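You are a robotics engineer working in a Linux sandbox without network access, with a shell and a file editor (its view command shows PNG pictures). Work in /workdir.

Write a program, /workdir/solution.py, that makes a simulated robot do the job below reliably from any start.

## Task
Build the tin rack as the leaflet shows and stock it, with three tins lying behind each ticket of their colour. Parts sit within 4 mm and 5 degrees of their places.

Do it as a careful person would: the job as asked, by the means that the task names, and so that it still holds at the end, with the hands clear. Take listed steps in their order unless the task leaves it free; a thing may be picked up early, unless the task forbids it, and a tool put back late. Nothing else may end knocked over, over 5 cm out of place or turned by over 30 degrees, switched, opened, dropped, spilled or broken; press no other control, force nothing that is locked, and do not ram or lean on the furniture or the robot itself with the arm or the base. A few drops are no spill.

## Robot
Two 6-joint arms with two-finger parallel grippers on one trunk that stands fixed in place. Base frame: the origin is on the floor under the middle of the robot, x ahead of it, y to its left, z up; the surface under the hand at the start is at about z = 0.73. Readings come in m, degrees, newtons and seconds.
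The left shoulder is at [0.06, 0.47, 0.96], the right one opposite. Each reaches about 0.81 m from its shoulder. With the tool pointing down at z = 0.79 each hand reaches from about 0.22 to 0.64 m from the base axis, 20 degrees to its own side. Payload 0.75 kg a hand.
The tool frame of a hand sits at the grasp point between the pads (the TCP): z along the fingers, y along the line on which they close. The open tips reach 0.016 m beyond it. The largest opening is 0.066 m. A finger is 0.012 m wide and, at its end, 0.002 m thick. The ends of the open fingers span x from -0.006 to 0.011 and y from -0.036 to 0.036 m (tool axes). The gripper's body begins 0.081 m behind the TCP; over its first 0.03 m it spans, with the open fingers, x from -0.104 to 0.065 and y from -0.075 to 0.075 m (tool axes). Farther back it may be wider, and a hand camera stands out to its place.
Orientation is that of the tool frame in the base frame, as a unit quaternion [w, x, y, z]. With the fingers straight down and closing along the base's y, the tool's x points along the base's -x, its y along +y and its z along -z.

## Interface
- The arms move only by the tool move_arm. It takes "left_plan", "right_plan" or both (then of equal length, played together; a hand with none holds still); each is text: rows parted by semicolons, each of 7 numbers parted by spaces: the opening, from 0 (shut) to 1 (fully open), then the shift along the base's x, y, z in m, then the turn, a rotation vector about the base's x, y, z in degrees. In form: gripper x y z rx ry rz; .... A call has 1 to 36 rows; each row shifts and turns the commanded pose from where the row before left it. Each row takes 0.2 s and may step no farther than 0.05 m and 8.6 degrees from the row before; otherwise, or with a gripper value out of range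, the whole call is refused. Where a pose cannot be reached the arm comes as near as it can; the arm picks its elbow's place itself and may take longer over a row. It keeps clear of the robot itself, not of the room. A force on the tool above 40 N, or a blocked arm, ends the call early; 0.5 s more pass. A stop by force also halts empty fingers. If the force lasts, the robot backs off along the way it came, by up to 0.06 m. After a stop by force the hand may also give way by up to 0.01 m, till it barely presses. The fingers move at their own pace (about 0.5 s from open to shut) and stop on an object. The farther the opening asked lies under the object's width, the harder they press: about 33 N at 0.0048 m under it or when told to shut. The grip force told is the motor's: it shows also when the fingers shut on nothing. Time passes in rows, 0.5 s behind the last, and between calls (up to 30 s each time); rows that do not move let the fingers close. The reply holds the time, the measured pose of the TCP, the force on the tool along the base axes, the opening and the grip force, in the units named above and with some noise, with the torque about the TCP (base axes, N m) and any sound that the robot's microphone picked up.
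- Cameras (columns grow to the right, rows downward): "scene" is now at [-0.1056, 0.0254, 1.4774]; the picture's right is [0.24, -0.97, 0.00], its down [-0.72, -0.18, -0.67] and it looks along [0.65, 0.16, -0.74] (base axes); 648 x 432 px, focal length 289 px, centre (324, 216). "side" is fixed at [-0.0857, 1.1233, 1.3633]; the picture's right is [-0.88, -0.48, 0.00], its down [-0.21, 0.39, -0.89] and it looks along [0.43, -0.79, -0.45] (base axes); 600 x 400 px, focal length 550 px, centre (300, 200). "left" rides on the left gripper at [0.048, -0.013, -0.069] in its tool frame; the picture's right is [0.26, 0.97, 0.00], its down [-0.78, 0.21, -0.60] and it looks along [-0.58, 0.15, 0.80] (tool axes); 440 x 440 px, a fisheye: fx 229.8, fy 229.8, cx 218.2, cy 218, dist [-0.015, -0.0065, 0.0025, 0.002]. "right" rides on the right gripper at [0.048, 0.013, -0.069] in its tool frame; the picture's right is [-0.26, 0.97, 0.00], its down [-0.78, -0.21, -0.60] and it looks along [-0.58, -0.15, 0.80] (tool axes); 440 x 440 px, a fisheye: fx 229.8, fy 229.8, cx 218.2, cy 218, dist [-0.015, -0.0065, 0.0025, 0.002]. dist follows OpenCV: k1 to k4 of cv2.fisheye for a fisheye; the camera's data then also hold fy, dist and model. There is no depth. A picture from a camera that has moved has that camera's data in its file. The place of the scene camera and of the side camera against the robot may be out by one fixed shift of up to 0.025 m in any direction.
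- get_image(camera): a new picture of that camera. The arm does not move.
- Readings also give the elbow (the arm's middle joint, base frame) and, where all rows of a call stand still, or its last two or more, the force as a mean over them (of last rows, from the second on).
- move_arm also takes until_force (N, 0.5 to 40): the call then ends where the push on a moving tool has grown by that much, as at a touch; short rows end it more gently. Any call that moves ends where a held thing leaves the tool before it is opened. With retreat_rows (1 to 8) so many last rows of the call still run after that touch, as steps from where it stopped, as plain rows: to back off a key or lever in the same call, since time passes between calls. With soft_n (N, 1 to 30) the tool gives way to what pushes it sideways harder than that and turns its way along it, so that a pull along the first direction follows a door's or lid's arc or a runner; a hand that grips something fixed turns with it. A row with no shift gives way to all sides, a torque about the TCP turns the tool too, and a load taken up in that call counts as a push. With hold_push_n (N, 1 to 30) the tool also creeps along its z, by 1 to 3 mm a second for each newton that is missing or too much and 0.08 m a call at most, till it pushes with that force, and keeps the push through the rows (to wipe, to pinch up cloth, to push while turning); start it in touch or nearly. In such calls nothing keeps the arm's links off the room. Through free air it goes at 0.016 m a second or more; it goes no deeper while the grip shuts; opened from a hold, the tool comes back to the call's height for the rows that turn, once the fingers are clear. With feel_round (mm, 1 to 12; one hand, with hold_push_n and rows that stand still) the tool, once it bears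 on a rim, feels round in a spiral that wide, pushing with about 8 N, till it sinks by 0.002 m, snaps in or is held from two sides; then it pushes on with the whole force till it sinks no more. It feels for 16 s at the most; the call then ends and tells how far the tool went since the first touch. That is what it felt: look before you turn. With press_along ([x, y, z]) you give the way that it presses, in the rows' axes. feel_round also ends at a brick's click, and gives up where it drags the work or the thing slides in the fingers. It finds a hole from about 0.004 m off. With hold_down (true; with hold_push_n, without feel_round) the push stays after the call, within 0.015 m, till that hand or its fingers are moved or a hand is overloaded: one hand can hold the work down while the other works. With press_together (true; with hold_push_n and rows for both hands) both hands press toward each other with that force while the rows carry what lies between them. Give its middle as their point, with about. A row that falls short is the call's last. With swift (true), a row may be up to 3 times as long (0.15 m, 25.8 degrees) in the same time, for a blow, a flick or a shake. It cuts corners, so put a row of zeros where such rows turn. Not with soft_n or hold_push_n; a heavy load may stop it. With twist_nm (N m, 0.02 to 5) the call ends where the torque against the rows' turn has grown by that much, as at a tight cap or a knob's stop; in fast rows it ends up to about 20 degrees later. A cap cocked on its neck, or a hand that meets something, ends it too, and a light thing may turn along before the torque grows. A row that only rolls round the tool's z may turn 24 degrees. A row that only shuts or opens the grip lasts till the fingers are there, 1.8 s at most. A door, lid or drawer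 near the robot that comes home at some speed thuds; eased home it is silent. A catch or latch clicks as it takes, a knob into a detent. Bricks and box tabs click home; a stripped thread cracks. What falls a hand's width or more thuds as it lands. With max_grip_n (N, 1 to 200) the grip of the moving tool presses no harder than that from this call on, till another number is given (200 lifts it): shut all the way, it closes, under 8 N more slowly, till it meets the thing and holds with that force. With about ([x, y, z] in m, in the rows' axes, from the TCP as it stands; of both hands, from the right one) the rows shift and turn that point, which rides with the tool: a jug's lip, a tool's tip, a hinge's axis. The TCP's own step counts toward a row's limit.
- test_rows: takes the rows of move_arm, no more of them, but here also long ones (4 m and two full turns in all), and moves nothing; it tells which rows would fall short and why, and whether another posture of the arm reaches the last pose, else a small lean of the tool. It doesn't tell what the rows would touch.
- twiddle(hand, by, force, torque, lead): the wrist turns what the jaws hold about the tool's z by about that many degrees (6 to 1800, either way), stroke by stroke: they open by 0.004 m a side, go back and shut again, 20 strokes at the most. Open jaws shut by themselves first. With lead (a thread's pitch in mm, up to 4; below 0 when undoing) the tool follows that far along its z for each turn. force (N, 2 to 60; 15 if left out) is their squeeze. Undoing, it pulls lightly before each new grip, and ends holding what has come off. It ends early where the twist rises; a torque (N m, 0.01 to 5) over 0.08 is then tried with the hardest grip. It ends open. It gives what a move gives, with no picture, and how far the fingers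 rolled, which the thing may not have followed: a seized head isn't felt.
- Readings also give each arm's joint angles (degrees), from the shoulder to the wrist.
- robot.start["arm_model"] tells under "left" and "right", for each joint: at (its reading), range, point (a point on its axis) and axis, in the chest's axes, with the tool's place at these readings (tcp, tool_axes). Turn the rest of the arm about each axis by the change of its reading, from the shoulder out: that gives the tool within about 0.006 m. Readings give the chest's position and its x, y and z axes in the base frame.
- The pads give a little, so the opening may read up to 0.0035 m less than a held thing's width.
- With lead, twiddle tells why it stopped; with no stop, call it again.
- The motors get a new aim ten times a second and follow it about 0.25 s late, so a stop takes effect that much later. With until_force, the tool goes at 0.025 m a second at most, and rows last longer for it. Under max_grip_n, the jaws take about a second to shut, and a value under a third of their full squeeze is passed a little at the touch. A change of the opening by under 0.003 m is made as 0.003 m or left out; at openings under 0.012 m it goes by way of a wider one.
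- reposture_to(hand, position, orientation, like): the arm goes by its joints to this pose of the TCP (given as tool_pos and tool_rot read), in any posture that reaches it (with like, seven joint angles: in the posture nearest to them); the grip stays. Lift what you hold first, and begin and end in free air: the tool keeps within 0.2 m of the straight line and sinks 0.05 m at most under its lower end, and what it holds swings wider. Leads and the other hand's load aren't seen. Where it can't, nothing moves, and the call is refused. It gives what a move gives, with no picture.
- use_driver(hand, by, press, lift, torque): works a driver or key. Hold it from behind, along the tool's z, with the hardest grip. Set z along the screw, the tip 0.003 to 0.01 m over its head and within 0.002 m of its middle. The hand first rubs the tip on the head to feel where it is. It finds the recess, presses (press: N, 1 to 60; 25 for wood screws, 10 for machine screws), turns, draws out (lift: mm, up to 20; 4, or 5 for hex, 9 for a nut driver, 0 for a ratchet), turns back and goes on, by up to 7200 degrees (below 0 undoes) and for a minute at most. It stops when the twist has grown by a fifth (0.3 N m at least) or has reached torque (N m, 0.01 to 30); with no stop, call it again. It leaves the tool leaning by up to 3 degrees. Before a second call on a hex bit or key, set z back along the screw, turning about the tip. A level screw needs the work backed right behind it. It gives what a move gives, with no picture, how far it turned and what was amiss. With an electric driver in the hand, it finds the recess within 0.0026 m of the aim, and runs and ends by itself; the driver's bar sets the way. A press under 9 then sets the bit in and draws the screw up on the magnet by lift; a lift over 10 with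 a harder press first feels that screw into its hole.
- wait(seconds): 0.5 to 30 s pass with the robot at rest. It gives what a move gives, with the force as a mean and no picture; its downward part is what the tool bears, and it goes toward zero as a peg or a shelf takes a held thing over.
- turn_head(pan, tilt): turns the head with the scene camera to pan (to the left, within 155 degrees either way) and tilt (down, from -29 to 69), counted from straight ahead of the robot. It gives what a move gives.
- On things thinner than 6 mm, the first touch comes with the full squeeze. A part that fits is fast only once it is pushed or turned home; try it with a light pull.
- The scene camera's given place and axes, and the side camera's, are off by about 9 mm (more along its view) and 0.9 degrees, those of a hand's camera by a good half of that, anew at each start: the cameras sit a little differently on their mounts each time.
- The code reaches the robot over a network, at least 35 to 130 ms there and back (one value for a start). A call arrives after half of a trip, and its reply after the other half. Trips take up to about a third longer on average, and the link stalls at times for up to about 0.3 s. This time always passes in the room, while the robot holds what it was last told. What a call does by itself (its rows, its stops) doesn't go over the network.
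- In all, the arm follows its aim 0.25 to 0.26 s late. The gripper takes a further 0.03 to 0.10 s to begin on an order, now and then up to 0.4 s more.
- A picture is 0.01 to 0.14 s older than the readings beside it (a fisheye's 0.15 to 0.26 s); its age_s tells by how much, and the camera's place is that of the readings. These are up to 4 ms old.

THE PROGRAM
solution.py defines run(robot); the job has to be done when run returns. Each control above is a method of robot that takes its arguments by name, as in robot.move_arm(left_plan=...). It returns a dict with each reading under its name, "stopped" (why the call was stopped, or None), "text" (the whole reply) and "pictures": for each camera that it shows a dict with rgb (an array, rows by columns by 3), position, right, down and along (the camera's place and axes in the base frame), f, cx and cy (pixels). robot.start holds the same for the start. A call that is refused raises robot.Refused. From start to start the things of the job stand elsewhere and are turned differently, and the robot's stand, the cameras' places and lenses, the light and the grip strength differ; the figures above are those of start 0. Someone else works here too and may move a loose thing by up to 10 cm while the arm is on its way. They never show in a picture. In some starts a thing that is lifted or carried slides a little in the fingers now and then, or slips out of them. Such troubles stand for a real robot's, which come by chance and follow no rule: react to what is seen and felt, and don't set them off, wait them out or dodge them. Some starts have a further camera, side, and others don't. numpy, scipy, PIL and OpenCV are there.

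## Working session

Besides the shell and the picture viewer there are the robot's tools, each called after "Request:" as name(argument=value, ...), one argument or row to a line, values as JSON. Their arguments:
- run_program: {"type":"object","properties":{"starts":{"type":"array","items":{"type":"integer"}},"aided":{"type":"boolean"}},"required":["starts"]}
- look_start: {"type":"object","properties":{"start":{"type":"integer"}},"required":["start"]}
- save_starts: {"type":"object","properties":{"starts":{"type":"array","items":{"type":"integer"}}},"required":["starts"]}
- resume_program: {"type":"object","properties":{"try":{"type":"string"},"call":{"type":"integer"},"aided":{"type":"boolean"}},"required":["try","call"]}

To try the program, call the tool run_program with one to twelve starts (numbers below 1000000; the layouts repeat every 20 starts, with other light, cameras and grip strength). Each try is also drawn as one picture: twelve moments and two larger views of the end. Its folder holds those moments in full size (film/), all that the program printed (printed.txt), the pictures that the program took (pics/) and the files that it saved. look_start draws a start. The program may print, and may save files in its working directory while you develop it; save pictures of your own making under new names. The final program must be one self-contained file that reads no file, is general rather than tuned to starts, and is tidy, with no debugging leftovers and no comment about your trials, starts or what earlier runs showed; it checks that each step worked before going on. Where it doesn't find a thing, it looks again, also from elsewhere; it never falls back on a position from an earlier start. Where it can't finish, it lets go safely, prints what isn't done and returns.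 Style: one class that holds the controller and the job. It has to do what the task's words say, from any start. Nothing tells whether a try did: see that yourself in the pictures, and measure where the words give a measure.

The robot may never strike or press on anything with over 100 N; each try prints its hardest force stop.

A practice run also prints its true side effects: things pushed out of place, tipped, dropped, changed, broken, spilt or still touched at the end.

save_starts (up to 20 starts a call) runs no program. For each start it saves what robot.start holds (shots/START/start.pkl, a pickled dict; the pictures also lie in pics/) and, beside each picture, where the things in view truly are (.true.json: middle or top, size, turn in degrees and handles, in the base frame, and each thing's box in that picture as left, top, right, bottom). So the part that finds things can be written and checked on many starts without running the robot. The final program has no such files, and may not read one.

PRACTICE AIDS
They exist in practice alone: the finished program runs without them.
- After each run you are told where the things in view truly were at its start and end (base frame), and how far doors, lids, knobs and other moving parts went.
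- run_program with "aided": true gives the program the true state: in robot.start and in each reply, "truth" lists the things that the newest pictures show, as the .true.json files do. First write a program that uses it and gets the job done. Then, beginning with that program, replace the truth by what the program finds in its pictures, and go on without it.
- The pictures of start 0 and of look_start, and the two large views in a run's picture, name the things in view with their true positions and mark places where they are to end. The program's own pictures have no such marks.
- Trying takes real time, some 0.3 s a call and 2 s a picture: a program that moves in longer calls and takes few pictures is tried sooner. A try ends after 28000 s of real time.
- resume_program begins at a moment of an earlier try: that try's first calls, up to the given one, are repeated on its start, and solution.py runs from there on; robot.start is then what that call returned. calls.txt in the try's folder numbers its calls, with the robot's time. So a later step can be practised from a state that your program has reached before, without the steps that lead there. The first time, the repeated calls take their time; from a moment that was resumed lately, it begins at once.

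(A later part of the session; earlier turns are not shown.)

```bash
cd /workdir; ls; cat build.sh; wc -l src/*; cat src/10_geometry.py src/20_shapes.py
```

```text
a_fric.py
a_grip.py
a_joint.py
a_show.py
a_top.py
a_tray.py
build.sh
dev.py
dev.txt
eng.py
fake.py
fit_base.pkl
fit_cams.pkl
fit_left.pkl
fit_right.pkl
kin.py
lib.py
lib0.py
m_base.py
m_kin.py
m_kin2.py
m_left.py
m_right.py
pics
runs
shapes0.py
shots
solution.py
src
start0
t_scene.py
tools.py
truth.py
v
vis0.py
#!/bin/bash
# build.sh [extra dev files]: lib.py = all but run(); solution.py = lib + extras (or the final file with none)
cd /workdir; cat src/[1-8]*.py src/x_dev.py > lib.py
if [ $# = 0 ]; then cat src/[1-9]*.py > solution.py; else cat lib.py "$@" > solution.py; fi
python -c "import ast;ast.parse(open('solution.py').read())"
  153 src/10_geometry.py
  239 src/20_shapes.py
  165 src/30_vision.py
  165 src/40_estimate.py
  244 src/50_look.py
  191 src/60_motion.py
   63 src/x_dev.py
   87 src/x_show.py
   10 src/x_survey.py
 1317 total
"""Builds the tin rack and stocks it, with two arms and their cameras."""
from types import SimpleNamespace

import cv2
import numpy as np
from scipy.spatial import ConvexHull
from scipy.spatial.transform import Rotation

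MM = 1e-3
DEG = np.pi / 180
HANDS = ("left", "right")
OTHER = {"left": "right", "right": "left"}


# ---------------------------------------------------------------- rigid motions

def shift(x=0.0, y=0.0, z=0.0):
    """A translation; the arguments may be arrays."""
    x, y, z = np.broadcast_arrays(x, y, z)
    T = np.broadcast_to(np.eye(4), x.shape + (4, 4)).copy()
    T[..., 0, 3], T[..., 1, 3], T[..., 2, 3] = x, y, z
    return T


def turn(axis, angle):
    """A rotation about the axis 0, 1 or 2; the angle may be an array."""
    angle = np.asarray(angle, float)
    i, j = (axis + 1) % 3, (axis + 2) % 3
    T = np.broadcast_to(np.eye(4), angle.shape + (4, 4)).copy()
    T[..., i, i] = T[..., j, j] = np.cos(angle)
    T[..., j, i] = np.sin(angle)
    T[..., i, j] = -np.sin(angle)
    return T


def inv(T):
    out = T.copy()
    out[..., :3, :3] = np.swapaxes(T[..., :3, :3], -1, -2)
    out[..., :3, 3] = -(out[..., :3, :3] @ T[..., :3, 3:])[..., 0]
    return out


def apply(T, points):
    return np.asarray(points) @ np.swapaxes(T[..., :3, :3], -1, -2) + (
        T[:3, 3] if T.ndim == 2 else T[..., None, :3, 3])


def to_pose(step):
    """The pose made of a shift and a rotation vector."""
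    T = shift(*step[:3])
    T[:3, :3] = Rotation.from_rotvec(step[3:]).as_matrix()
    return T


def to_step(T):
    return np.r_[T[:3, 3], Rotation.from_matrix(T[:3, :3]).as_rotvec()]


def difference(A, B):
    """Shift and rotation vector, in the outer axes, that take pose A to pose B."""
    return np.r_[B[:3, 3] - A[:3, 3], Rotation.from_matrix(B[:3, :3] @ A[:3, :3].T).as_rotvec()]


def blend(A, B, share):
    step = difference(A, B) * share
    T = to_pose(step) @ A
    T[:3, 3] = A[:3, 3] + step[:3]
    return T


def adjoint(T):
    """Takes a small shift and turn from the frame T to the outer frame."""
    A = np.kron(np.eye(2), T[:3, :3])
    A[:3, 3:] = np.cross(T[:3, 3], T[:3, :3].T).T
    return A


def unit(v):
    v = np.asarray(v, float)
    return v / (np.linalg.norm(v, axis=-1, keepdims=True) + 1e-12)


# ---------------------------------------------------------------- the arms

UPPER_ARM = (0.06, 0.3)
FOREARM = 0.3
WRIST_TO_TCP = 0.1997
JOINT_AXES = (2, 1, 1, 2, 1, 2)
JOINT_LOW = np.array([-170, -100, 24, -165, 10, -170]) * DEG
JOINT_HIGH = np.array([170, 69, 172, 165, 122, 170]) * DEG
REAL_JOINTS = [0, 1, 3, 4, 5, 6]
FULL_GAP = 0.066
PAD = np.array([3, 0, 10]) * MM

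# How far a joint trails its command: by friction on a short and on a long way, and by
# weight for each metre of lever.
SHORT_PLAY = np.array([0.30, 0.66, 0.33, 0.08, 0.04, 0.22]) * DEG
LONG_PLAY = np.array([0.37, 0.72, 0.48, 0.38, 0.17, 0.52]) * DEG
SAG = np.array([0, 2.6, 1.8, 5.0, 2.0, 0]) * DEG


def links(shoulder, q):
    """The frames after each of the six joints; the last one is the tool's."""
    q = np.asarray(q)
    steps = (shift(*shoulder), np.eye(4), shift(UPPER_ARM[0], 0, UPPER_ARM[1]),
             shift(z=FOREARM), np.eye(4), shift(z=WRIST_TO_TCP))
    frames, T = [], np.eye(4)
    for j, axis in enumerate(JOINT_AXES):
        T = T @ steps[j] @ turn(axis, q[..., j])
        frames.append(T)
    return frames


def forward(shoulder, q):
    return links(shoulder, q)[-1]


def jacobian(shoulder, q):
    """Shift and turn of the tool, in the base axes, for a turn of each joint."""
    frames = links(shoulder, q)
    axes = np.array([T[:3, axis] for T, axis in zip(frames, JOINT_AXES)])
    levers = frames[-1][:3, 3] - np.array([T[:3, 3] for T in frames])
    return np.vstack([np.cross(axes, levers).T, axes.T])


def inverse(shoulder, T):
    """Joint angles with the elbow up and the wrist bent down, and the wrist's distance."""
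    d = T[..., :3, 3] - WRIST_TO_TCP * T[..., :3, 2] - shoulder
    reach = np.linalg.norm(d, axis=-1)
    a, b, offset = np.hypot(*UPPER_ARM), FOREARM, np.arctan2(*UPPER_ARM)
    bend = np.arccos(np.clip((reach ** 2 - a * a - b * b) / (2 * a * b), -1, 1))
    q1 = np.arctan2(d[..., 1], d[..., 0])
    q2 = (np.arctan2(np.hypot(d[..., 0], d[..., 1]), d[..., 2]) - offset
          - np.arctan2(b * np.sin(bend), a + b * np.cos(bend)))
    q3 = offset + bend
    W = inv(turn(2, q1) @ turn(1, q2 + q3)) @ T
    q4 = np.arctan2(W[..., 1, 2], W[..., 0, 2])
    q5 = np.arccos(np.clip(W[..., 2, 2], -1, 1))
    q6 = np.arctan2(W[..., 2, 1], -W[..., 2, 0])
    return np.stack([q1, q2, q3, q4, q5, q6], -1), reach


def sag(shoulder, q):
    """What a command must add to the joint angles to make up for the arm's weight."""
    J = jacobian(shoulder, q)
    to_middle = -0.11 * forward(shoulder, q)[:3, 2]
    return SAG * (J[2] + np.cross(J[3:].T, to_middle)[:, 2])


def hand_pose(position, yaw=0.0, pitch=0.0, roll=0.0):
    """A tool pose with the fingers down, then leant back, leant sideways and turned (degrees)."""
    return (shift(*position) @ turn(2, yaw * DEG) @ turn(0, roll * DEG)
            @ turn(1, (180 - pitch) * DEG))


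# ---------------------------------------------------------------- shapes
# Sizes are in mm. A part's x runs along it, its z up, and the fingers close along its y.

PLANES = 14
TABLE = 0.73
TRAY_FLOOR = 4
BASE_TOP = 16
POCKET_DEPTH = 10
TAB_DEPTH = 10
TICKET_DEPTH = 18
LANES = {"red": 81, "green": 0, "blue": -81}
SLOTS = (121.5, 40.5, -40.5, -121.5)
TIN_RADIUS = 26.6


def edge(a, b, face1, face2, dark=0, smooth=0, group=-1):
    """An edge from a to b; the faces are vectors across its two sides.

    dark is 1 where face 1 is the darker one and -1 where face 2 is. A smooth edge
    shows only as an outline. Edges of one group share their error in a picture.
    """
    return np.r_[np.r_[a, b, face1, face2] * MM, dark, smooth, group]


def extruded(outline, half):
    return [(x, y, z) for x, z in outline for y in (-half, half)]


def cuboid(xs, ys, zs):
    return [(x, y, z) for x in xs for y in ys for z in zs]


def prism_edges(outline, half):
    """The edges of an outline in x and z that is drawn out along y."""
    outline = np.array(outline, float)
    after = np.roll(outline, -1, 0)
    sense = np.sign(np.sum(outline[:, 0] * after[:, 1] - outline[:, 1] * after[:, 0]))
    edges = []
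    for z, a, b in zip(np.roll(outline, 1, 0), outline, after):
        dx, dz = unit(b - a) * 8 * sense
        for y in (-half, half):
            edges.append(edge((a[0], y, a[1]), (b[0], y, b[1]), (-dz, 0, dx), (0, -2 * y, 0)))
        edges.append(edge((a[0], -half, a[1]), (a[0], half, a[1]),
                          np.insert(b - a, 1, 0), np.insert(z - a, 1, 0)))
    return edges


def marking(corners, dark=0):
    """The edges of a rectangle that is painted on a face or sunk into it."""
    c = np.array(corners, float)
    edges = []
    for i in range(4):
        across = c[i - 1] - c[i]
        edges.append(edge(c[i], c[(i + 1) % 4], unit(across) * min(8, np.linalg.norm(across)),
                          -8 * unit(across), dark))
    return edges


def rectangle(x0, x1, y0, y1, z):
    return [(x0, y0, z), (x1, y0, z), (x1, y1, z), (x0, y1, z)]


def patch(xs, ys, zs, colour, count=8):
    """Points on a grid that have one colour."""
    axes = [np.unique(np.linspace(v[0], v[-1], count)) for v in (xs, ys, zs)]
    return [(p, colour) for p in cuboid(*axes)]


def make_shape(edges, solids, colours=(), spacing=12, **facts):
    """Edges to see, convex solids that hide and collide, and points on their skin."""
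    planes, skin = [], []
    for corners in solids:
        hull = ConvexHull(np.array(corners, float))
        faces = np.unique(hull.equations.round(6), axis=0) * [1, 1, 1, MM]
        planes.append(np.resize(faces, (PLANES, 4)))
        for a, b, c in hull.points[hull.simplices]:
            n = int(max(np.linalg.norm(v) for v in (a - b, b - c, c - a)) / spacing) + 1
            i, j = np.triu_indices(n + 1)
            skin.append(a + np.outer(i / n, b - a) + np.outer(1 - j / n, c - a))
    skin = np.vstack([np.vstack(solids)] + skin)
    first = np.unique(np.round(skin / spacing), axis=0, return_index=True)[1]
    skin = skin[np.union1d(first, np.arange(sum(map(len, solids))))]
    edges = np.array(edges).reshape(-1, 15)
    edges[:, 14] = np.where(edges[:, 14] < 0, np.arange(len(edges)), edges[:, 14])
    return SimpleNamespace(
        edges=edges, planes=np.array(planes), skin=skin * MM,
        bounds=np.array([(np.min(s, 0), np.max(s, 0)) for s in solids], float) * MM,
        spots=np.array([p for p, _ in colours], float).reshape(-1, 3) * MM,
        colours=[c for _, c in colours], **facts)


def ramp_top(x):
    return 16.8 + (x + 95.5) * 0.1803


def divider_top(x):
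    return np.interp(x, (-106.7, -94.7, 76.5), (40.1, 52.1, 85.7))


def base_shape():
    outline = [(-123.7, 0), (120, 0), (120, BASE_TOP), (-123.7, BASE_TOP)]
    edges = prism_edges(outline, 135)
    edges.append(edge((-112.4, -135, BASE_TOP), (-112.4, 135, BASE_TOP), (8, 0, 0), (-8, 0, 0), 1))
    for y in LANES.values():
        edges += marking(rectangle(-108, 108, y - 25.5, y + 25.5, BASE_TOP))
    for y in SLOTS:
        for x in (-65, 45):
            edges += marking(rectangle(x - 20.5, x + 20.5, y - 3.3, y + 3.3, BASE_TOP), 1)
    colours = (patch((-100, 110), (-125, 125), (BASE_TOP,), "brown")
               + patch((-118,), (-125, 125), (BASE_TOP,), "white", 24)
               + patch((-140,), (-125, 125), (0,), "wood", 12)
               + patch((-100, 110), (-146,), (0,), "wood") + patch((-100, 110), (146,), (0,), "wood"))
    return make_shape(edges, [extruded(outline, 135)], colours, 40)


def tray_shape(x, y):
    edges = []
    for z, inset in ((9, 0), (0, 2)):
        corners = np.array(rectangle(inset - x, x - inset, inset - y, y - inset, z), float)
        for i in range(4):
            a, b = corners[i], corners[(i + 1) % 4]
            along, inward = 16 * unit(b - a), 8 * unit(corners[i - 1] - a)
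            edges.append(edge(a + along, b - along, inward, (0, 0, 9 - 2 * z), 1, 1))
    colours = patch((8 - x, x - 8), (8 - y, y - 8), (TRAY_FLOOR,), "teal", 16)
    for side in (-1, 1):
        colours += patch((-x, x), (side * (y + 12),), (0,), "wood", 12)
    colours += patch((-x - 12,), (-y, y), (0,), "wood", 12)
    return make_shape(edges, [cuboid((2 - x, x - 2), (2 - y, y - 2), (0, TRAY_FLOOR))], colours, 60)


def leaflet_shape():
    half, top = 210, (110, 275)
    sheet = [(0, -half, 0), (0, half, 0), (top[0], half, top[1]), (top[0], -half, top[1])]
    colours = [((top[0] * s, y, top[1] * s), "white")
               for s in (0.04, 0.1, 0.3, 0.5) for y in np.linspace(12 - half, half - 12, 16)]
    colours += patch((-15,), (-half, half), (0,), "wood", 24)
    for side in (-1, 1):
        colours += patch((0, 40), (side * (half + 20),), (0,), "wood", 6)
    return make_shape(marking(sheet, -1), [extruded([(0, 0), top, (top[0] + 60, 0)], half)], colours, 80)


def ramp_shape():
    wedge = [(-95.5, ramp_top(-95.5)), (107.5, ramp_top(107.5)), (107.5, 2.7)]
    lip = [(-107.5, 2.7), (-107.5, 58), (-95.5, 58)]
    edges = prism_edges(lip + wedge, 25) + marking(rectangle(-102.9, -100.1, -20.5, 20.5, 54), 1)
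    solids = [extruded(wedge + [(-95.5, 2.7)], 25), extruded(lip + [(-95.5, 2.7)], 25)]
    colours = [((x, y, ramp_top(x)), "wood") for x in np.linspace(-80, 100, 8) for y in (-17, 17)]
    return make_shape(edges, solids, colours, width=50, opening=66, middle=(12.5, 0, 20), weight=2.2)


def divider_shape():
    front = [(-106.7, 0), (-106.7, 40.1), (-94.7, 52.1), (76.5, 85.7), (92.8, 85.7), (95.75, 80.7)]
    floor = [(95.75, 67.7), (102.45, 67.7)]
    back = [(102.45, 80.7), (105.4, 85.7), (116.3, 85.7), (116.3, 0)]
    tabs = [[(x + 20, 0), (x + 20, 1 - TAB_DEPTH), (x - 20, 1 - TAB_DEPTH), (x - 20, 0)] for x in (45, -65)]
    pieces = [front + [(95.75, 0)], floor + [(90, 0), (108, 0)], back + [(102.45, 0)]] + tabs
    colours = [((x, 0, divider_top(x)), "wood") for x in np.linspace(-90, 85, 10)]
    return make_shape(prism_edges(front + floor + back + tabs[0] + tabs[1], 3),
                      [extruded(p, 3) for p in pieces], colours,
                      width=6, opening=22, middle=(15, 0, 35), weight=0.6)


def header_shape():
    outline, half = [(133.5, 0), (133.5, 56.5), (-133.5, 56.5), (-133.5, 0)], 3.33
    for x in SLOTS[::-1]:
        outline += [(x - 5.5, 0), (x - half, 6), (x - half, 17.5), (x + half, 17.5), (x + half, 6), (x + 5.5, 0)]
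    label = [(-100, -3.2, 35.8), (100, -3.2, 35.8), (100, -3.2, 53), (-100, -3.2, 53)]
    solids = [cuboid((-133.5, 133.5), (-3, 3), (17.5, 56.5))]
    solids += [cuboid(xs, (-3, 3), (0, 30))
               for xs in ((-133.5, -127), (-116, -46), (-35, 35), (46, 116), (127, 133.5))]
    return make_shape(prism_edges(outline, 3) + marking(label, 1), solids,
                      patch((-120, 120), (-3.2,), (26,), "wood", 10),
                      width=6, opening=22, middle=(0, 0, 29), weight=0.5)


def ticket_shape():
    outline = [(-20, 36), (-20, 5), (-17, 0), (17, 0), (20, 5), (20, 36)]
    colours = sum((patch((-14, 14), (y,), (15, 21), "label", 3) for y in (-1.1, 1.1)), [])
    return make_shape(prism_edges(outline, 1), [extruded(outline, 1)], colours, 8,
                      width=2, opening=18, middle=(0, 0, 18), weight=0.03)


def tin_shape():
    angles = np.arange(24) * 15 * DEG
    ring = np.c_[0 * angles, np.cos(angles), np.sin(angles)] * TIN_RADIUS
    x = np.array([1.0, 0, 0])
    edges = []
    for z, a, b in zip(np.roll(ring, 1, 0), ring, np.roll(ring, -1, 0)):
        edges.append(edge(a - 30 * x, a + 30 * x, b - a, z - a, smooth=1, group=len(edges)))
        for k, end in enumerate((-x, x)):
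            edges.append(edge(a + 34.8 * end, b + 34.8 * end, -8 * end, -0.3 * a, group=1 + 3 * k))
            edges.append(edge(a + 24 * end, b + 24 * end, -8 * end, 3 * end, 1, group=2 + 3 * k))
            edges.append(edge(a + 27 * end, b + 27 * end, 3.5 * end, -3 * end, 1, group=3 + 3 * k))
    colours = [(a + s * x, "label") for a in ring[::2] for s in (-21, -12, 0, 12, 21)]
    return make_shape(edges, [np.vstack([ring[::2] - 34.8 * x, ring[::2] + 34.8 * x])], colours,
                      width=53, opening=66, middle=(0, 0, 0), weight=1.7)


def finger_shape(side):
    corners = [(x, side * y, z) for z, xs, thick in ((16, (-3, 9), 2.5), (-45, (-24, 30), 30), (-81, (-19, 24), 30))
               for x in xs for y in (0, thick)]
    return make_shape([], [corners], spacing=7)


def palm_shape():
    return make_shape([], [cuboid((-20, 25), (-75, 75), (-97, -76)), cuboid((-104, -55), (-25, 25), (-130, -90)),
                           cuboid((-55, 28), (-30, 30), (-135, -97)), cuboid((-28, 28), (-30, 30), (-225, -135))],
                      spacing=16)


SHAPES = {
    "base": base_shape(), "leaflet": leaflet_shape(),
    "parts tray": tray_shape(175, 140.5), "tins tray": tray_shape(170, 138),
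    "ramp": ramp_shape(), "divider": divider_shape(), "header": header_shape(),
    "ticket": ticket_shape(), "tin": tin_shape(),
}
FINGERS = {side: finger_shape(side) for side in (-1, 1)}
PALM = palm_shape()
LENS = make_shape([], [cuboid((-12, 12), (-12, 12), (-14, 9)), cuboid((-30, 5), (-10, 10), (-40, -14))], spacing=10)
FOREARM_LINK = make_shape([], [cuboid((-27, 27), (-32, 32), (-25, 300))], spacing=40)
UPPER_LINK = make_shape([], [cuboid((-25, 45), (-45, 45), (-30, 325))], spacing=60)
ROOM = make_shape([], [cuboid((-300, 190), (-900, 900), (0, 840)), cuboid((0, 1500), (-1500, 1500), (0, 730))],
                  spacing=5000)


def at(x, y, z, yaw=0):
    return shift(x * MM, y * MM, z * MM) @ turn(2, yaw * DEG)


# What each tray holds, and where.
KIT = {
    "parts tray": [("ramp", at(78 * i - 138, 22.5, TRAY_FLOOR, -90)) for i in range(3)]
    + [("ticket", at(78 * i - 138, -117.5, TRAY_FLOOR)) for i in range(3)]
    + [("divider", at(36 * i + 79.3, 5.8, TRAY_FLOOR + TAB_DEPTH, -90)) for i in range(3)],
    "tins tray": [("tin", at(84 * i - 130, 90 * j, TRAY_FLOOR + 27, -90)) for i in range(3) for j in (1, 0, -1)]
    + [("header", at(106.7, 0, TRAY_FLOOR, -90)), ("divider", at(154.7, 5.1, TRAY_FLOOR + TAB_DEPTH, -90))],
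}
```

```bash
cd /workdir; cat src/30_vision.py src/40_estimate.py
```

```text
# ---------------------------------------------------------------- pictures

DIRECTIONS = 12


def make_view(picture, camera):
    image = cv2.GaussianBlur(picture["rgb"].astype(np.float32), (0, 0), 0.6)
    centre, dist = np.array([picture["cx"], picture["cy"]]), picture.get("dist")
    rows, columns = np.mgrid[:image.shape[0], :image.shape[1]]
    usable = np.zeros(image.shape[:2], bool)
    usable[4:-4, 4:-4] = True
    if dist is not None:
        usable &= np.hypot(columns - centre[0], rows - centre[1]) < picture["f"]
    return SimpleNamespace(camera=camera, image=image, usable=usable, focal=picture["f"],
                           centre=centre, dist=dist, maps={})


def camera_pose(picture):
    T = shift(*picture["position"])
    T[:3, :3] = Rotation.from_matrix(np.c_[picture["right"], picture["down"], picture["along"]]).as_matrix()
    return T


def project(view, points):
    """The pixels of points in the camera's frame."""
    if view.dist is None:
        return points[..., :2] / np.maximum(points[..., 2:], 1e-3) * view.focal + view.centre
    radius = np.hypot(points[..., 0], points[..., 1]) + 1e-12
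    angle = np.arctan2(radius, points[..., 2])
    scale = view.focal * angle * np.polyval([*view.dist[::-1], 1], angle ** 2) / radius
    return points[..., :2] * scale[..., None] + view.centre


def pixel_index(view, pixels):
    height, width = view.usable.shape
    index = np.rint(pixels).astype(int)
    return np.clip(index[..., 1], 0, height - 1), np.clip(index[..., 0], 0, width - 1)


def hidden(eye, points, planes, growth):
    """Which points lie behind one of the convex solids, each grown by its amount."""
    if not len(points):
        return np.zeros(0, bool)
    at_eye = planes[..., :3] @ eye + planes[..., 3] - growth[:, None]
    at_point = (points @ planes[..., :3].reshape(-1, 3).T).reshape(len(points), *at_eye.shape)
    at_point += planes[..., 3] - growth[:, None]
    i, j = np.nonzero(~((at_point > 0) & (at_eye > 0)).any(2))
    a, b = at_eye[j], at_point[i, j]
    crossing = a / np.where(a == b, 1e-12, a - b)
    through = np.where(a > 0, crossing, 0).max(1) < np.where(b > 0, crossing, 1).min(1)
    return np.bincount(i[through], minlength=len(points)) > 0


def edge_samples(view, shape, T, step):
    """Points along the edges that would show of a shape at pose T in the camera's frame."""
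    E = shape.edges
    a, middle, b = (project(view, apply(T, E[:, :3] + s * (E[:, 3:6] - E[:, :3]))) for s in (0, 0.5, 1))
    length = np.linalg.norm(a - middle, axis=1) + np.linalg.norm(b - middle, axis=1)
    count = np.minimum(length / step + np.arange(len(E)) * 0.618 % 1, 200 / step).astype(int)
    which = np.repeat(np.arange(len(E)), count)
    share = (np.arange(len(which)) - np.repeat(np.cumsum(count) - count, count) + 1) / (count[which] + 1)
    E = E[which]
    along = E[:, 3:6] - E[:, :3]
    points = E[:, :3] + along * share[:, None]
    pixels = project(view, apply(T, points))
    tangent = unit(project(view, apply(T, points + 0.01 * along)) - pixels)
    normals = np.c_[-tangent[:, 1], tangent[:, 0]]
    w1, w2 = (np.sum((project(view, apply(T, points + E[:, k:k + 3])) - pixels) * normals, 1) for k in (6, 9))
    keep = np.where(w1 * w2 > 0, np.maximum(abs(w1), abs(w2)) > 1.5,
                    (np.minimum(abs(w1), abs(w2)) > 2.2) & (E[:, 13] == 0))
    keep &= view.usable[pixel_index(view, pixels)]
    return points[keep], normals[keep], (-E[:, 12] * np.sign(w1))[keep], E[keep, 14].astype(int)


def find_edges(view, pixels, normals, polarity, reach, spread):
    """How far along its normal each sample's edge lies in the picture, and how clear it is."""
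    offsets = np.arange(-reach - 1, reach + 1.01, 0.5)
    tangents = np.c_[normals[:, 1], -normals[:, 0]]
    strips = []
    for side in (-1.3, 0, 1.3):
        grid = ((pixels + side * tangents)[:, None] + normals[:, None] * offsets[:, None]).astype(np.float32)
        strips.append(cv2.remap(view.image, grid[..., 0], grid[..., 1], cv2.INTER_CUBIC,
                                borderMode=cv2.BORDER_REPLICATE))
    profile = sum(strips) / 3
    level = profile.mean((1, 2))[:, None] + 30
    slope = profile[:, 2:] - profile[:, :-2]
    size = np.linalg.norm(slope, axis=2) / level
    sideways = np.linalg.norm(strips[2] - strips[0], axis=2)[:, 1:-1] / 2.6 / level
    allowed = (slope.sum(2) * polarity[:, None] >= 0) & (sideways < 0.45 * size) & (size > 0.03)
    inner = size[:, 1:-1]
    peak = (inner >= size[:, :-2]) & (inner > size[:, 2:]) & allowed[:, 1:-1]
    clear = peak * inner / (inner + 0.08)
    best = (clear * np.exp(-0.5 * (offsets[2:-2] / spread) ** 2)).argmax(1)
    rows = np.arange(len(best))
    before, top, after = (size[rows, best + k] for k in range(3))
    fraction = np.clip(0.5 * (before - after) / np.minimum(before - 2 * top + after, -1e-9), -0.5, 0.5)
    return offsets[best + 2] + 0.5 * fraction, clear[rows, best]


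def edge_maps(view, blur):
    """For each direction, how near an edge of that direction is to each pixel."""
    if not view.maps:
        light = np.log(cv2.GaussianBlur(view.image, (0, 0), 0.7) + 25)
        gx, gy = (cv2.Sobel(light, cv2.CV_32F, *order, scale=1 / 8) for order in ((1, 0), (0, 1)))
        xx, yy, xy = (gx * gx).sum(2), (gy * gy).sum(2), (gx * gy).sum(2)
        strength = (xx + yy) / (xx + yy + 0.05 ** 2) * view.usable
        doubled = np.arctan2(2 * xy, xx - yy)
        view.maps[0] = [(strength * np.exp(4 * (np.cos(doubled - 2 * np.pi * k / DIRECTIONS) - 1))).astype(np.float32)
                        for k in range(DIRECTIONS)]
    if blur not in view.maps:
        kernel = np.ones((2 * int(0.7 * blur) + 1,) * 2, np.uint8)
        soft = [cv2.GaussianBlur(cv2.dilate(m, kernel), (0, 0), 0.6 * blur) for m in view.maps[0]]
        view.maps[blur] = np.array(soft)
    return view.maps[blur]


def direction_index(normals):
    return np.rint(np.arctan2(normals[:, 1], normals[:, 0]) / np.pi * DIRECTIONS).astype(int) % DIRECTIONS


def colour_maps(image, wood):
    """How well each pixel fits each colour, given the colour of the table's wood."""
    balanced = image * (np.array([0.70, 0.54, 0.33]) / wood) ** 0.6 / np.max(wood) ** 0.4 * 0.87
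    hue, saturation, value = cv2.split(cv2.cvtColor(balanced.astype(np.float32), cv2.COLOR_RGB2HSV))

    def tinted(middle, width):
        away = (hue - middle + 180) % 360 - 180
        return np.exp(-(away / width) ** 4) * np.clip(4 * saturation - 0.6, 0, 1) * np.clip(12 * value - 0.8, 0, 1)

    maps = {"red": tinted(358, 17), "green": tinted(105, 38), "teal": tinted(172, 22), "blue": tinted(222, 26)}
    light = np.clip((value - 0.48) / 0.14, 0, 1)
    maps["brown"] = tinted(22, 14) * (1 - light * np.clip((hue - 25) / 6, 0, 1))
    maps["wood"] = tinted(37, 16) * light * (1 - maps["brown"])
    maps["white"] = np.clip((0.36 - saturation) / 0.15, 0, 1) * light
    maps["label"] = np.maximum.reduce([maps[colour] for colour in LANES])
    return maps


# ---------------------------------------------------------------- collisions

NEAR = 0.03


def solids(things):
    """The convex solids of (name, shape, pose) triples, with their bounding boxes."""
    middles = np.vstack([apply(T, shape.bounds.mean(1)) for _, shape, T in things])
    halves = np.vstack([np.ptp(shape.bounds, axis=1) / 2 @ abs(T[:3, :3]).T for _, shape, T in things])
    return SimpleNamespace(
        planes=np.vstack([shape.planes @ inv(T) for _, shape, T in things]),
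        names=np.array([name for name, shape, _ in things for _ in shape.planes]),
        low=middles - halves - NEAR, high=middles + halves + NEAR)


def skin(things):
    return np.vstack([apply(T, shape.skin) for _, shape, T in things])


def clearance(points, obstacles):
    """The least distance from the points to the solids, up to NEAR; below zero inside them."""
    near = np.nonzero(((obstacles.low < points.max(0)) & (obstacles.high > points.min(0))).all(1))[0]
    i, j = np.nonzero(((points[:, None] > obstacles.low[near]) & (points[:, None] < obstacles.high[near])).all(2))
    planes = obstacles.planes[near[j]]
    return (np.einsum("nkc,nc->nk", planes[..., :3], points[i]) + planes[..., 3]).max(1).min(initial=NEAR)


# ---------------------------------------------------------------- the controller and the job

def spread(shifts, turns):
    """Six standard deviations, from mm and degrees."""
    return np.r_[np.broadcast_to(shifts, 3) * MM, np.broadcast_to(turns, 3) * DEG]


ARM_ERROR = np.array([1.0, 1.5, 1.5, 2.2, 2.2, 2.5]) * DEG
ARM_DRIFT = spread(0.9, 0.25)
GOOD_MATCH = 0.35


class RackBuilder:
    """Keeps one Kalman filter over the arms' errors and all things' poses, and does the job by it."""

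    def __init__(self, robot):
        self.robot = robot
        self.reply = robot.start
        self.random = np.random.default_rng(0)
        self.covariance = np.zeros((0, 0))
        self.frames, self.arms, self.things = {}, {}, {}
        self.seated = {}
        self.head = camera_pose(robot.start["pictures"]["scene"])
        self.add_frame("scene camera", "head", np.eye(4), spread(14, 0.7))
        for hand in HANDS:
            self.add_arm(hand)

    # ------------------------------------------------------------ the estimate

    def add_states(self, deviations):
        size = len(self.covariance)
        self.covariance = np.pad(self.covariance, (0, 6))
        self.covariance[size:, size:] = np.diag(deviations ** 2)
        return slice(size, size + 6)

    def add_frame(self, name, parent, local, deviations):
        self.frames[name] = SimpleNamespace(parent=parent, local=local, index=self.add_states(deviations))

    def add_thing(self, name, kind, parent, local, deviations):
        self.add_frame(name, parent, local, deviations)
        self.things[name] = SimpleNamespace(kind=kind, shape=SHAPES[kind], votes=dict.fromkeys(LANES, 0.0),
                                            doubtful=False)

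    def add_arm(self, hand):
        start = self.robot.start
        model = start["arm_model"][hand]
        shoulder = np.array(model["point"][1]) + start["chest position"]
        angles = inverse(shoulder, self.read_pose(hand))[0]
        signs = np.sign(np.sum(jacobian(shoulder, angles)[3:].T * np.array(model["axis"])[REAL_JOINTS], 1))
        mount = inv(self.read_pose(hand)) @ camera_pose(start["pictures"][hand])
        self.arms[hand] = SimpleNamespace(
            shoulder=shoulder, signs=signs, mount=mount, angles=angles, command=angles.copy(), trim=np.zeros(6),
            error=np.zeros(6), index=self.add_states(ARM_ERROR), opening=FULL_GAP, gap=FULL_GAP, held=None)
        self.add_frame(hand, hand + " arm", np.eye(4), ARM_DRIFT)
        self.add_frame(hand + " camera", hand, mount, spread(3.5, 0.35))

    def pose(self, name):
        if name is None:
            return np.eye(4)
        if name == "head":
            return self.head
        if name.endswith(" arm"):
            hand = name.split()[0]
            return forward(self.arms[hand].shoulder, self.joints(hand))
        return self.pose(self.frames[name].parent) @ self.frames[name].local

    def joints(self, hand):
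        return self.arms[hand].angles + self.arms[hand].error

    def sensitivity(self, name):
        """How a frame moves, about the base's origin, with each state of the filter."""
        if name in self.frames:
            J = self.sensitivity(self.frames[name].parent)
            J[:, self.frames[name].index] = adjoint(self.pose(name))
            return J
        J = np.zeros((6, len(self.covariance)))
        if name and name.endswith(" arm"):
            hand = name.split()[0]
            arm = self.arms[hand]
            J[:, arm.index] = adjoint(shift(*self.pose(name)[:3, 3])) @ jacobian(arm.shoulder, self.joints(hand))
        return J

    def uncertainty(self, name, against):
        """The standard deviations of one frame against another, in its own axes."""
        J = adjoint(inv(self.pose(name))) @ (self.sensitivity(name) - self.sensitivity(against))
        return np.sqrt(np.diag(J @ self.covariance @ J.T))

    def remember(self):
        return ({name: frame.local for name, frame in self.frames.items()},
                {hand: arm.error for hand, arm in self.arms.items()})

    def correct(self, memory, change):
        """Sets the estimate to a remembered one, changed by a vector of the filter's states."""
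        steps = change.reshape(-1, 6)
        moves = shift(*steps[:, :3].T)
        moves[:, :3, :3] = Rotation.from_rotvec(steps[:, 3:]).as_matrix()
        for name, frame in self.frames.items():
            frame.local = memory[0][name] @ moves[frame.index.start // 6]
        for hand, arm in self.arms.items():
            arm.error = memory[1][hand] + change[arm.index]

    def loosen(self, name, deviations, pivot=(0, 0, 0)):
        """Admits that a frame may have shifted, and turned about a point of its own."""
        A, index = adjoint(shift(*pivot)), self.frames[name].index
        self.covariance[index, index] += A @ np.diag(deviations ** 2) @ A.T

    def fade(self, name, share):
        index = self.frames[name].index
        self.covariance[index] *= share
        self.covariance[:, index] *= share

    def hang(self, name, parent, local, deviations, pivot=(0, 0, 0)):
        """Makes a thing ride on another frame from now on."""
        self.frames[name].parent, self.frames[name].local = parent, local
        self.fade(name, 0)
        self.loosen(name, deviations, pivot)

    def read_pose(self, hand):
        T = shift(*self.reply[hand + "_tool_pos"])
        T[:3, :3] = Rotation.from_quat(np.roll(self.reply[hand + "_tool_rot"], -1)).as_matrix()
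        return T

    def refine_angles(self, hand, tool, precision):
        """Sharpens the coarse joint readings by a reading of the tool's pose."""
        arm = self.arms[hand]
        J = jacobian(arm.shoulder, arm.angles) / precision[:, None]
        miss = difference(forward(arm.shoulder, arm.angles), tool) / precision
        arm.angles = arm.angles + np.linalg.solve(J.T @ J + np.eye(6) / (0.05 * DEG) ** 2, J.T @ miss)

    def take_reply(self, reply):
        """Reads the arms; what is known of a hand's own drift fades as it moves."""
        self.reply = reply
        for hand, arm in self.arms.items():
            before = arm.angles
            arm.angles = np.array(reply[hand + "_joint angles"])[REAL_JOINTS] * DEG * arm.signs
            arm.gap = reply[hand + "_finger_gap"]
            self.refine_angles(hand, self.read_pose(hand), spread(0.1, 0.07))
            way = np.linalg.norm(arm.angles - before)
            if way > 0.3 * DEG:
                share = 0.97 * np.exp(-way / (90 * DEG))
                self.frames[hand].local = to_pose(share * to_step(self.frames[hand].local))
                self.fade(hand, share)
                self.loosen(hand, ARM_DRIFT * np.sqrt(1 - share ** 2))

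    def hand_pieces(self, hand, tool, gap):
        """The two fingers, the palm and the lens of a hand, as (name, shape, pose)."""
        lens = shift(*self.frames[hand + " camera"].local[:3, 3])
        pieces = [("finger", FINGERS[side], tool @ shift(y=side * gap / 2)) for side in (-1, 1)]
        return pieces + [("palm", PALM, tool), (hand + " lens", LENS, tool @ lens)]

    def arm_pieces(self, hand, joints=None, gap=None):
        arm = self.arms[hand]
        frames = links(arm.shoulder, self.joints(hand) if joints is None else joints)
        tool = frames[5] @ self.frames[hand].local
        return self.hand_pieces(hand, tool, arm.gap if gap is None else gap) + [
            ("arm", FOREARM_LINK, frames[2]), ("arm", UPPER_LINK, frames[1])]

    def thing_pieces(self, without=()):
        return [(name, thing.shape, self.pose(name)) for name, thing in self.things.items() if name not in without]

    def colour(self, name):
        votes = self.things[name].votes
        return max(votes, key=votes.get)
```

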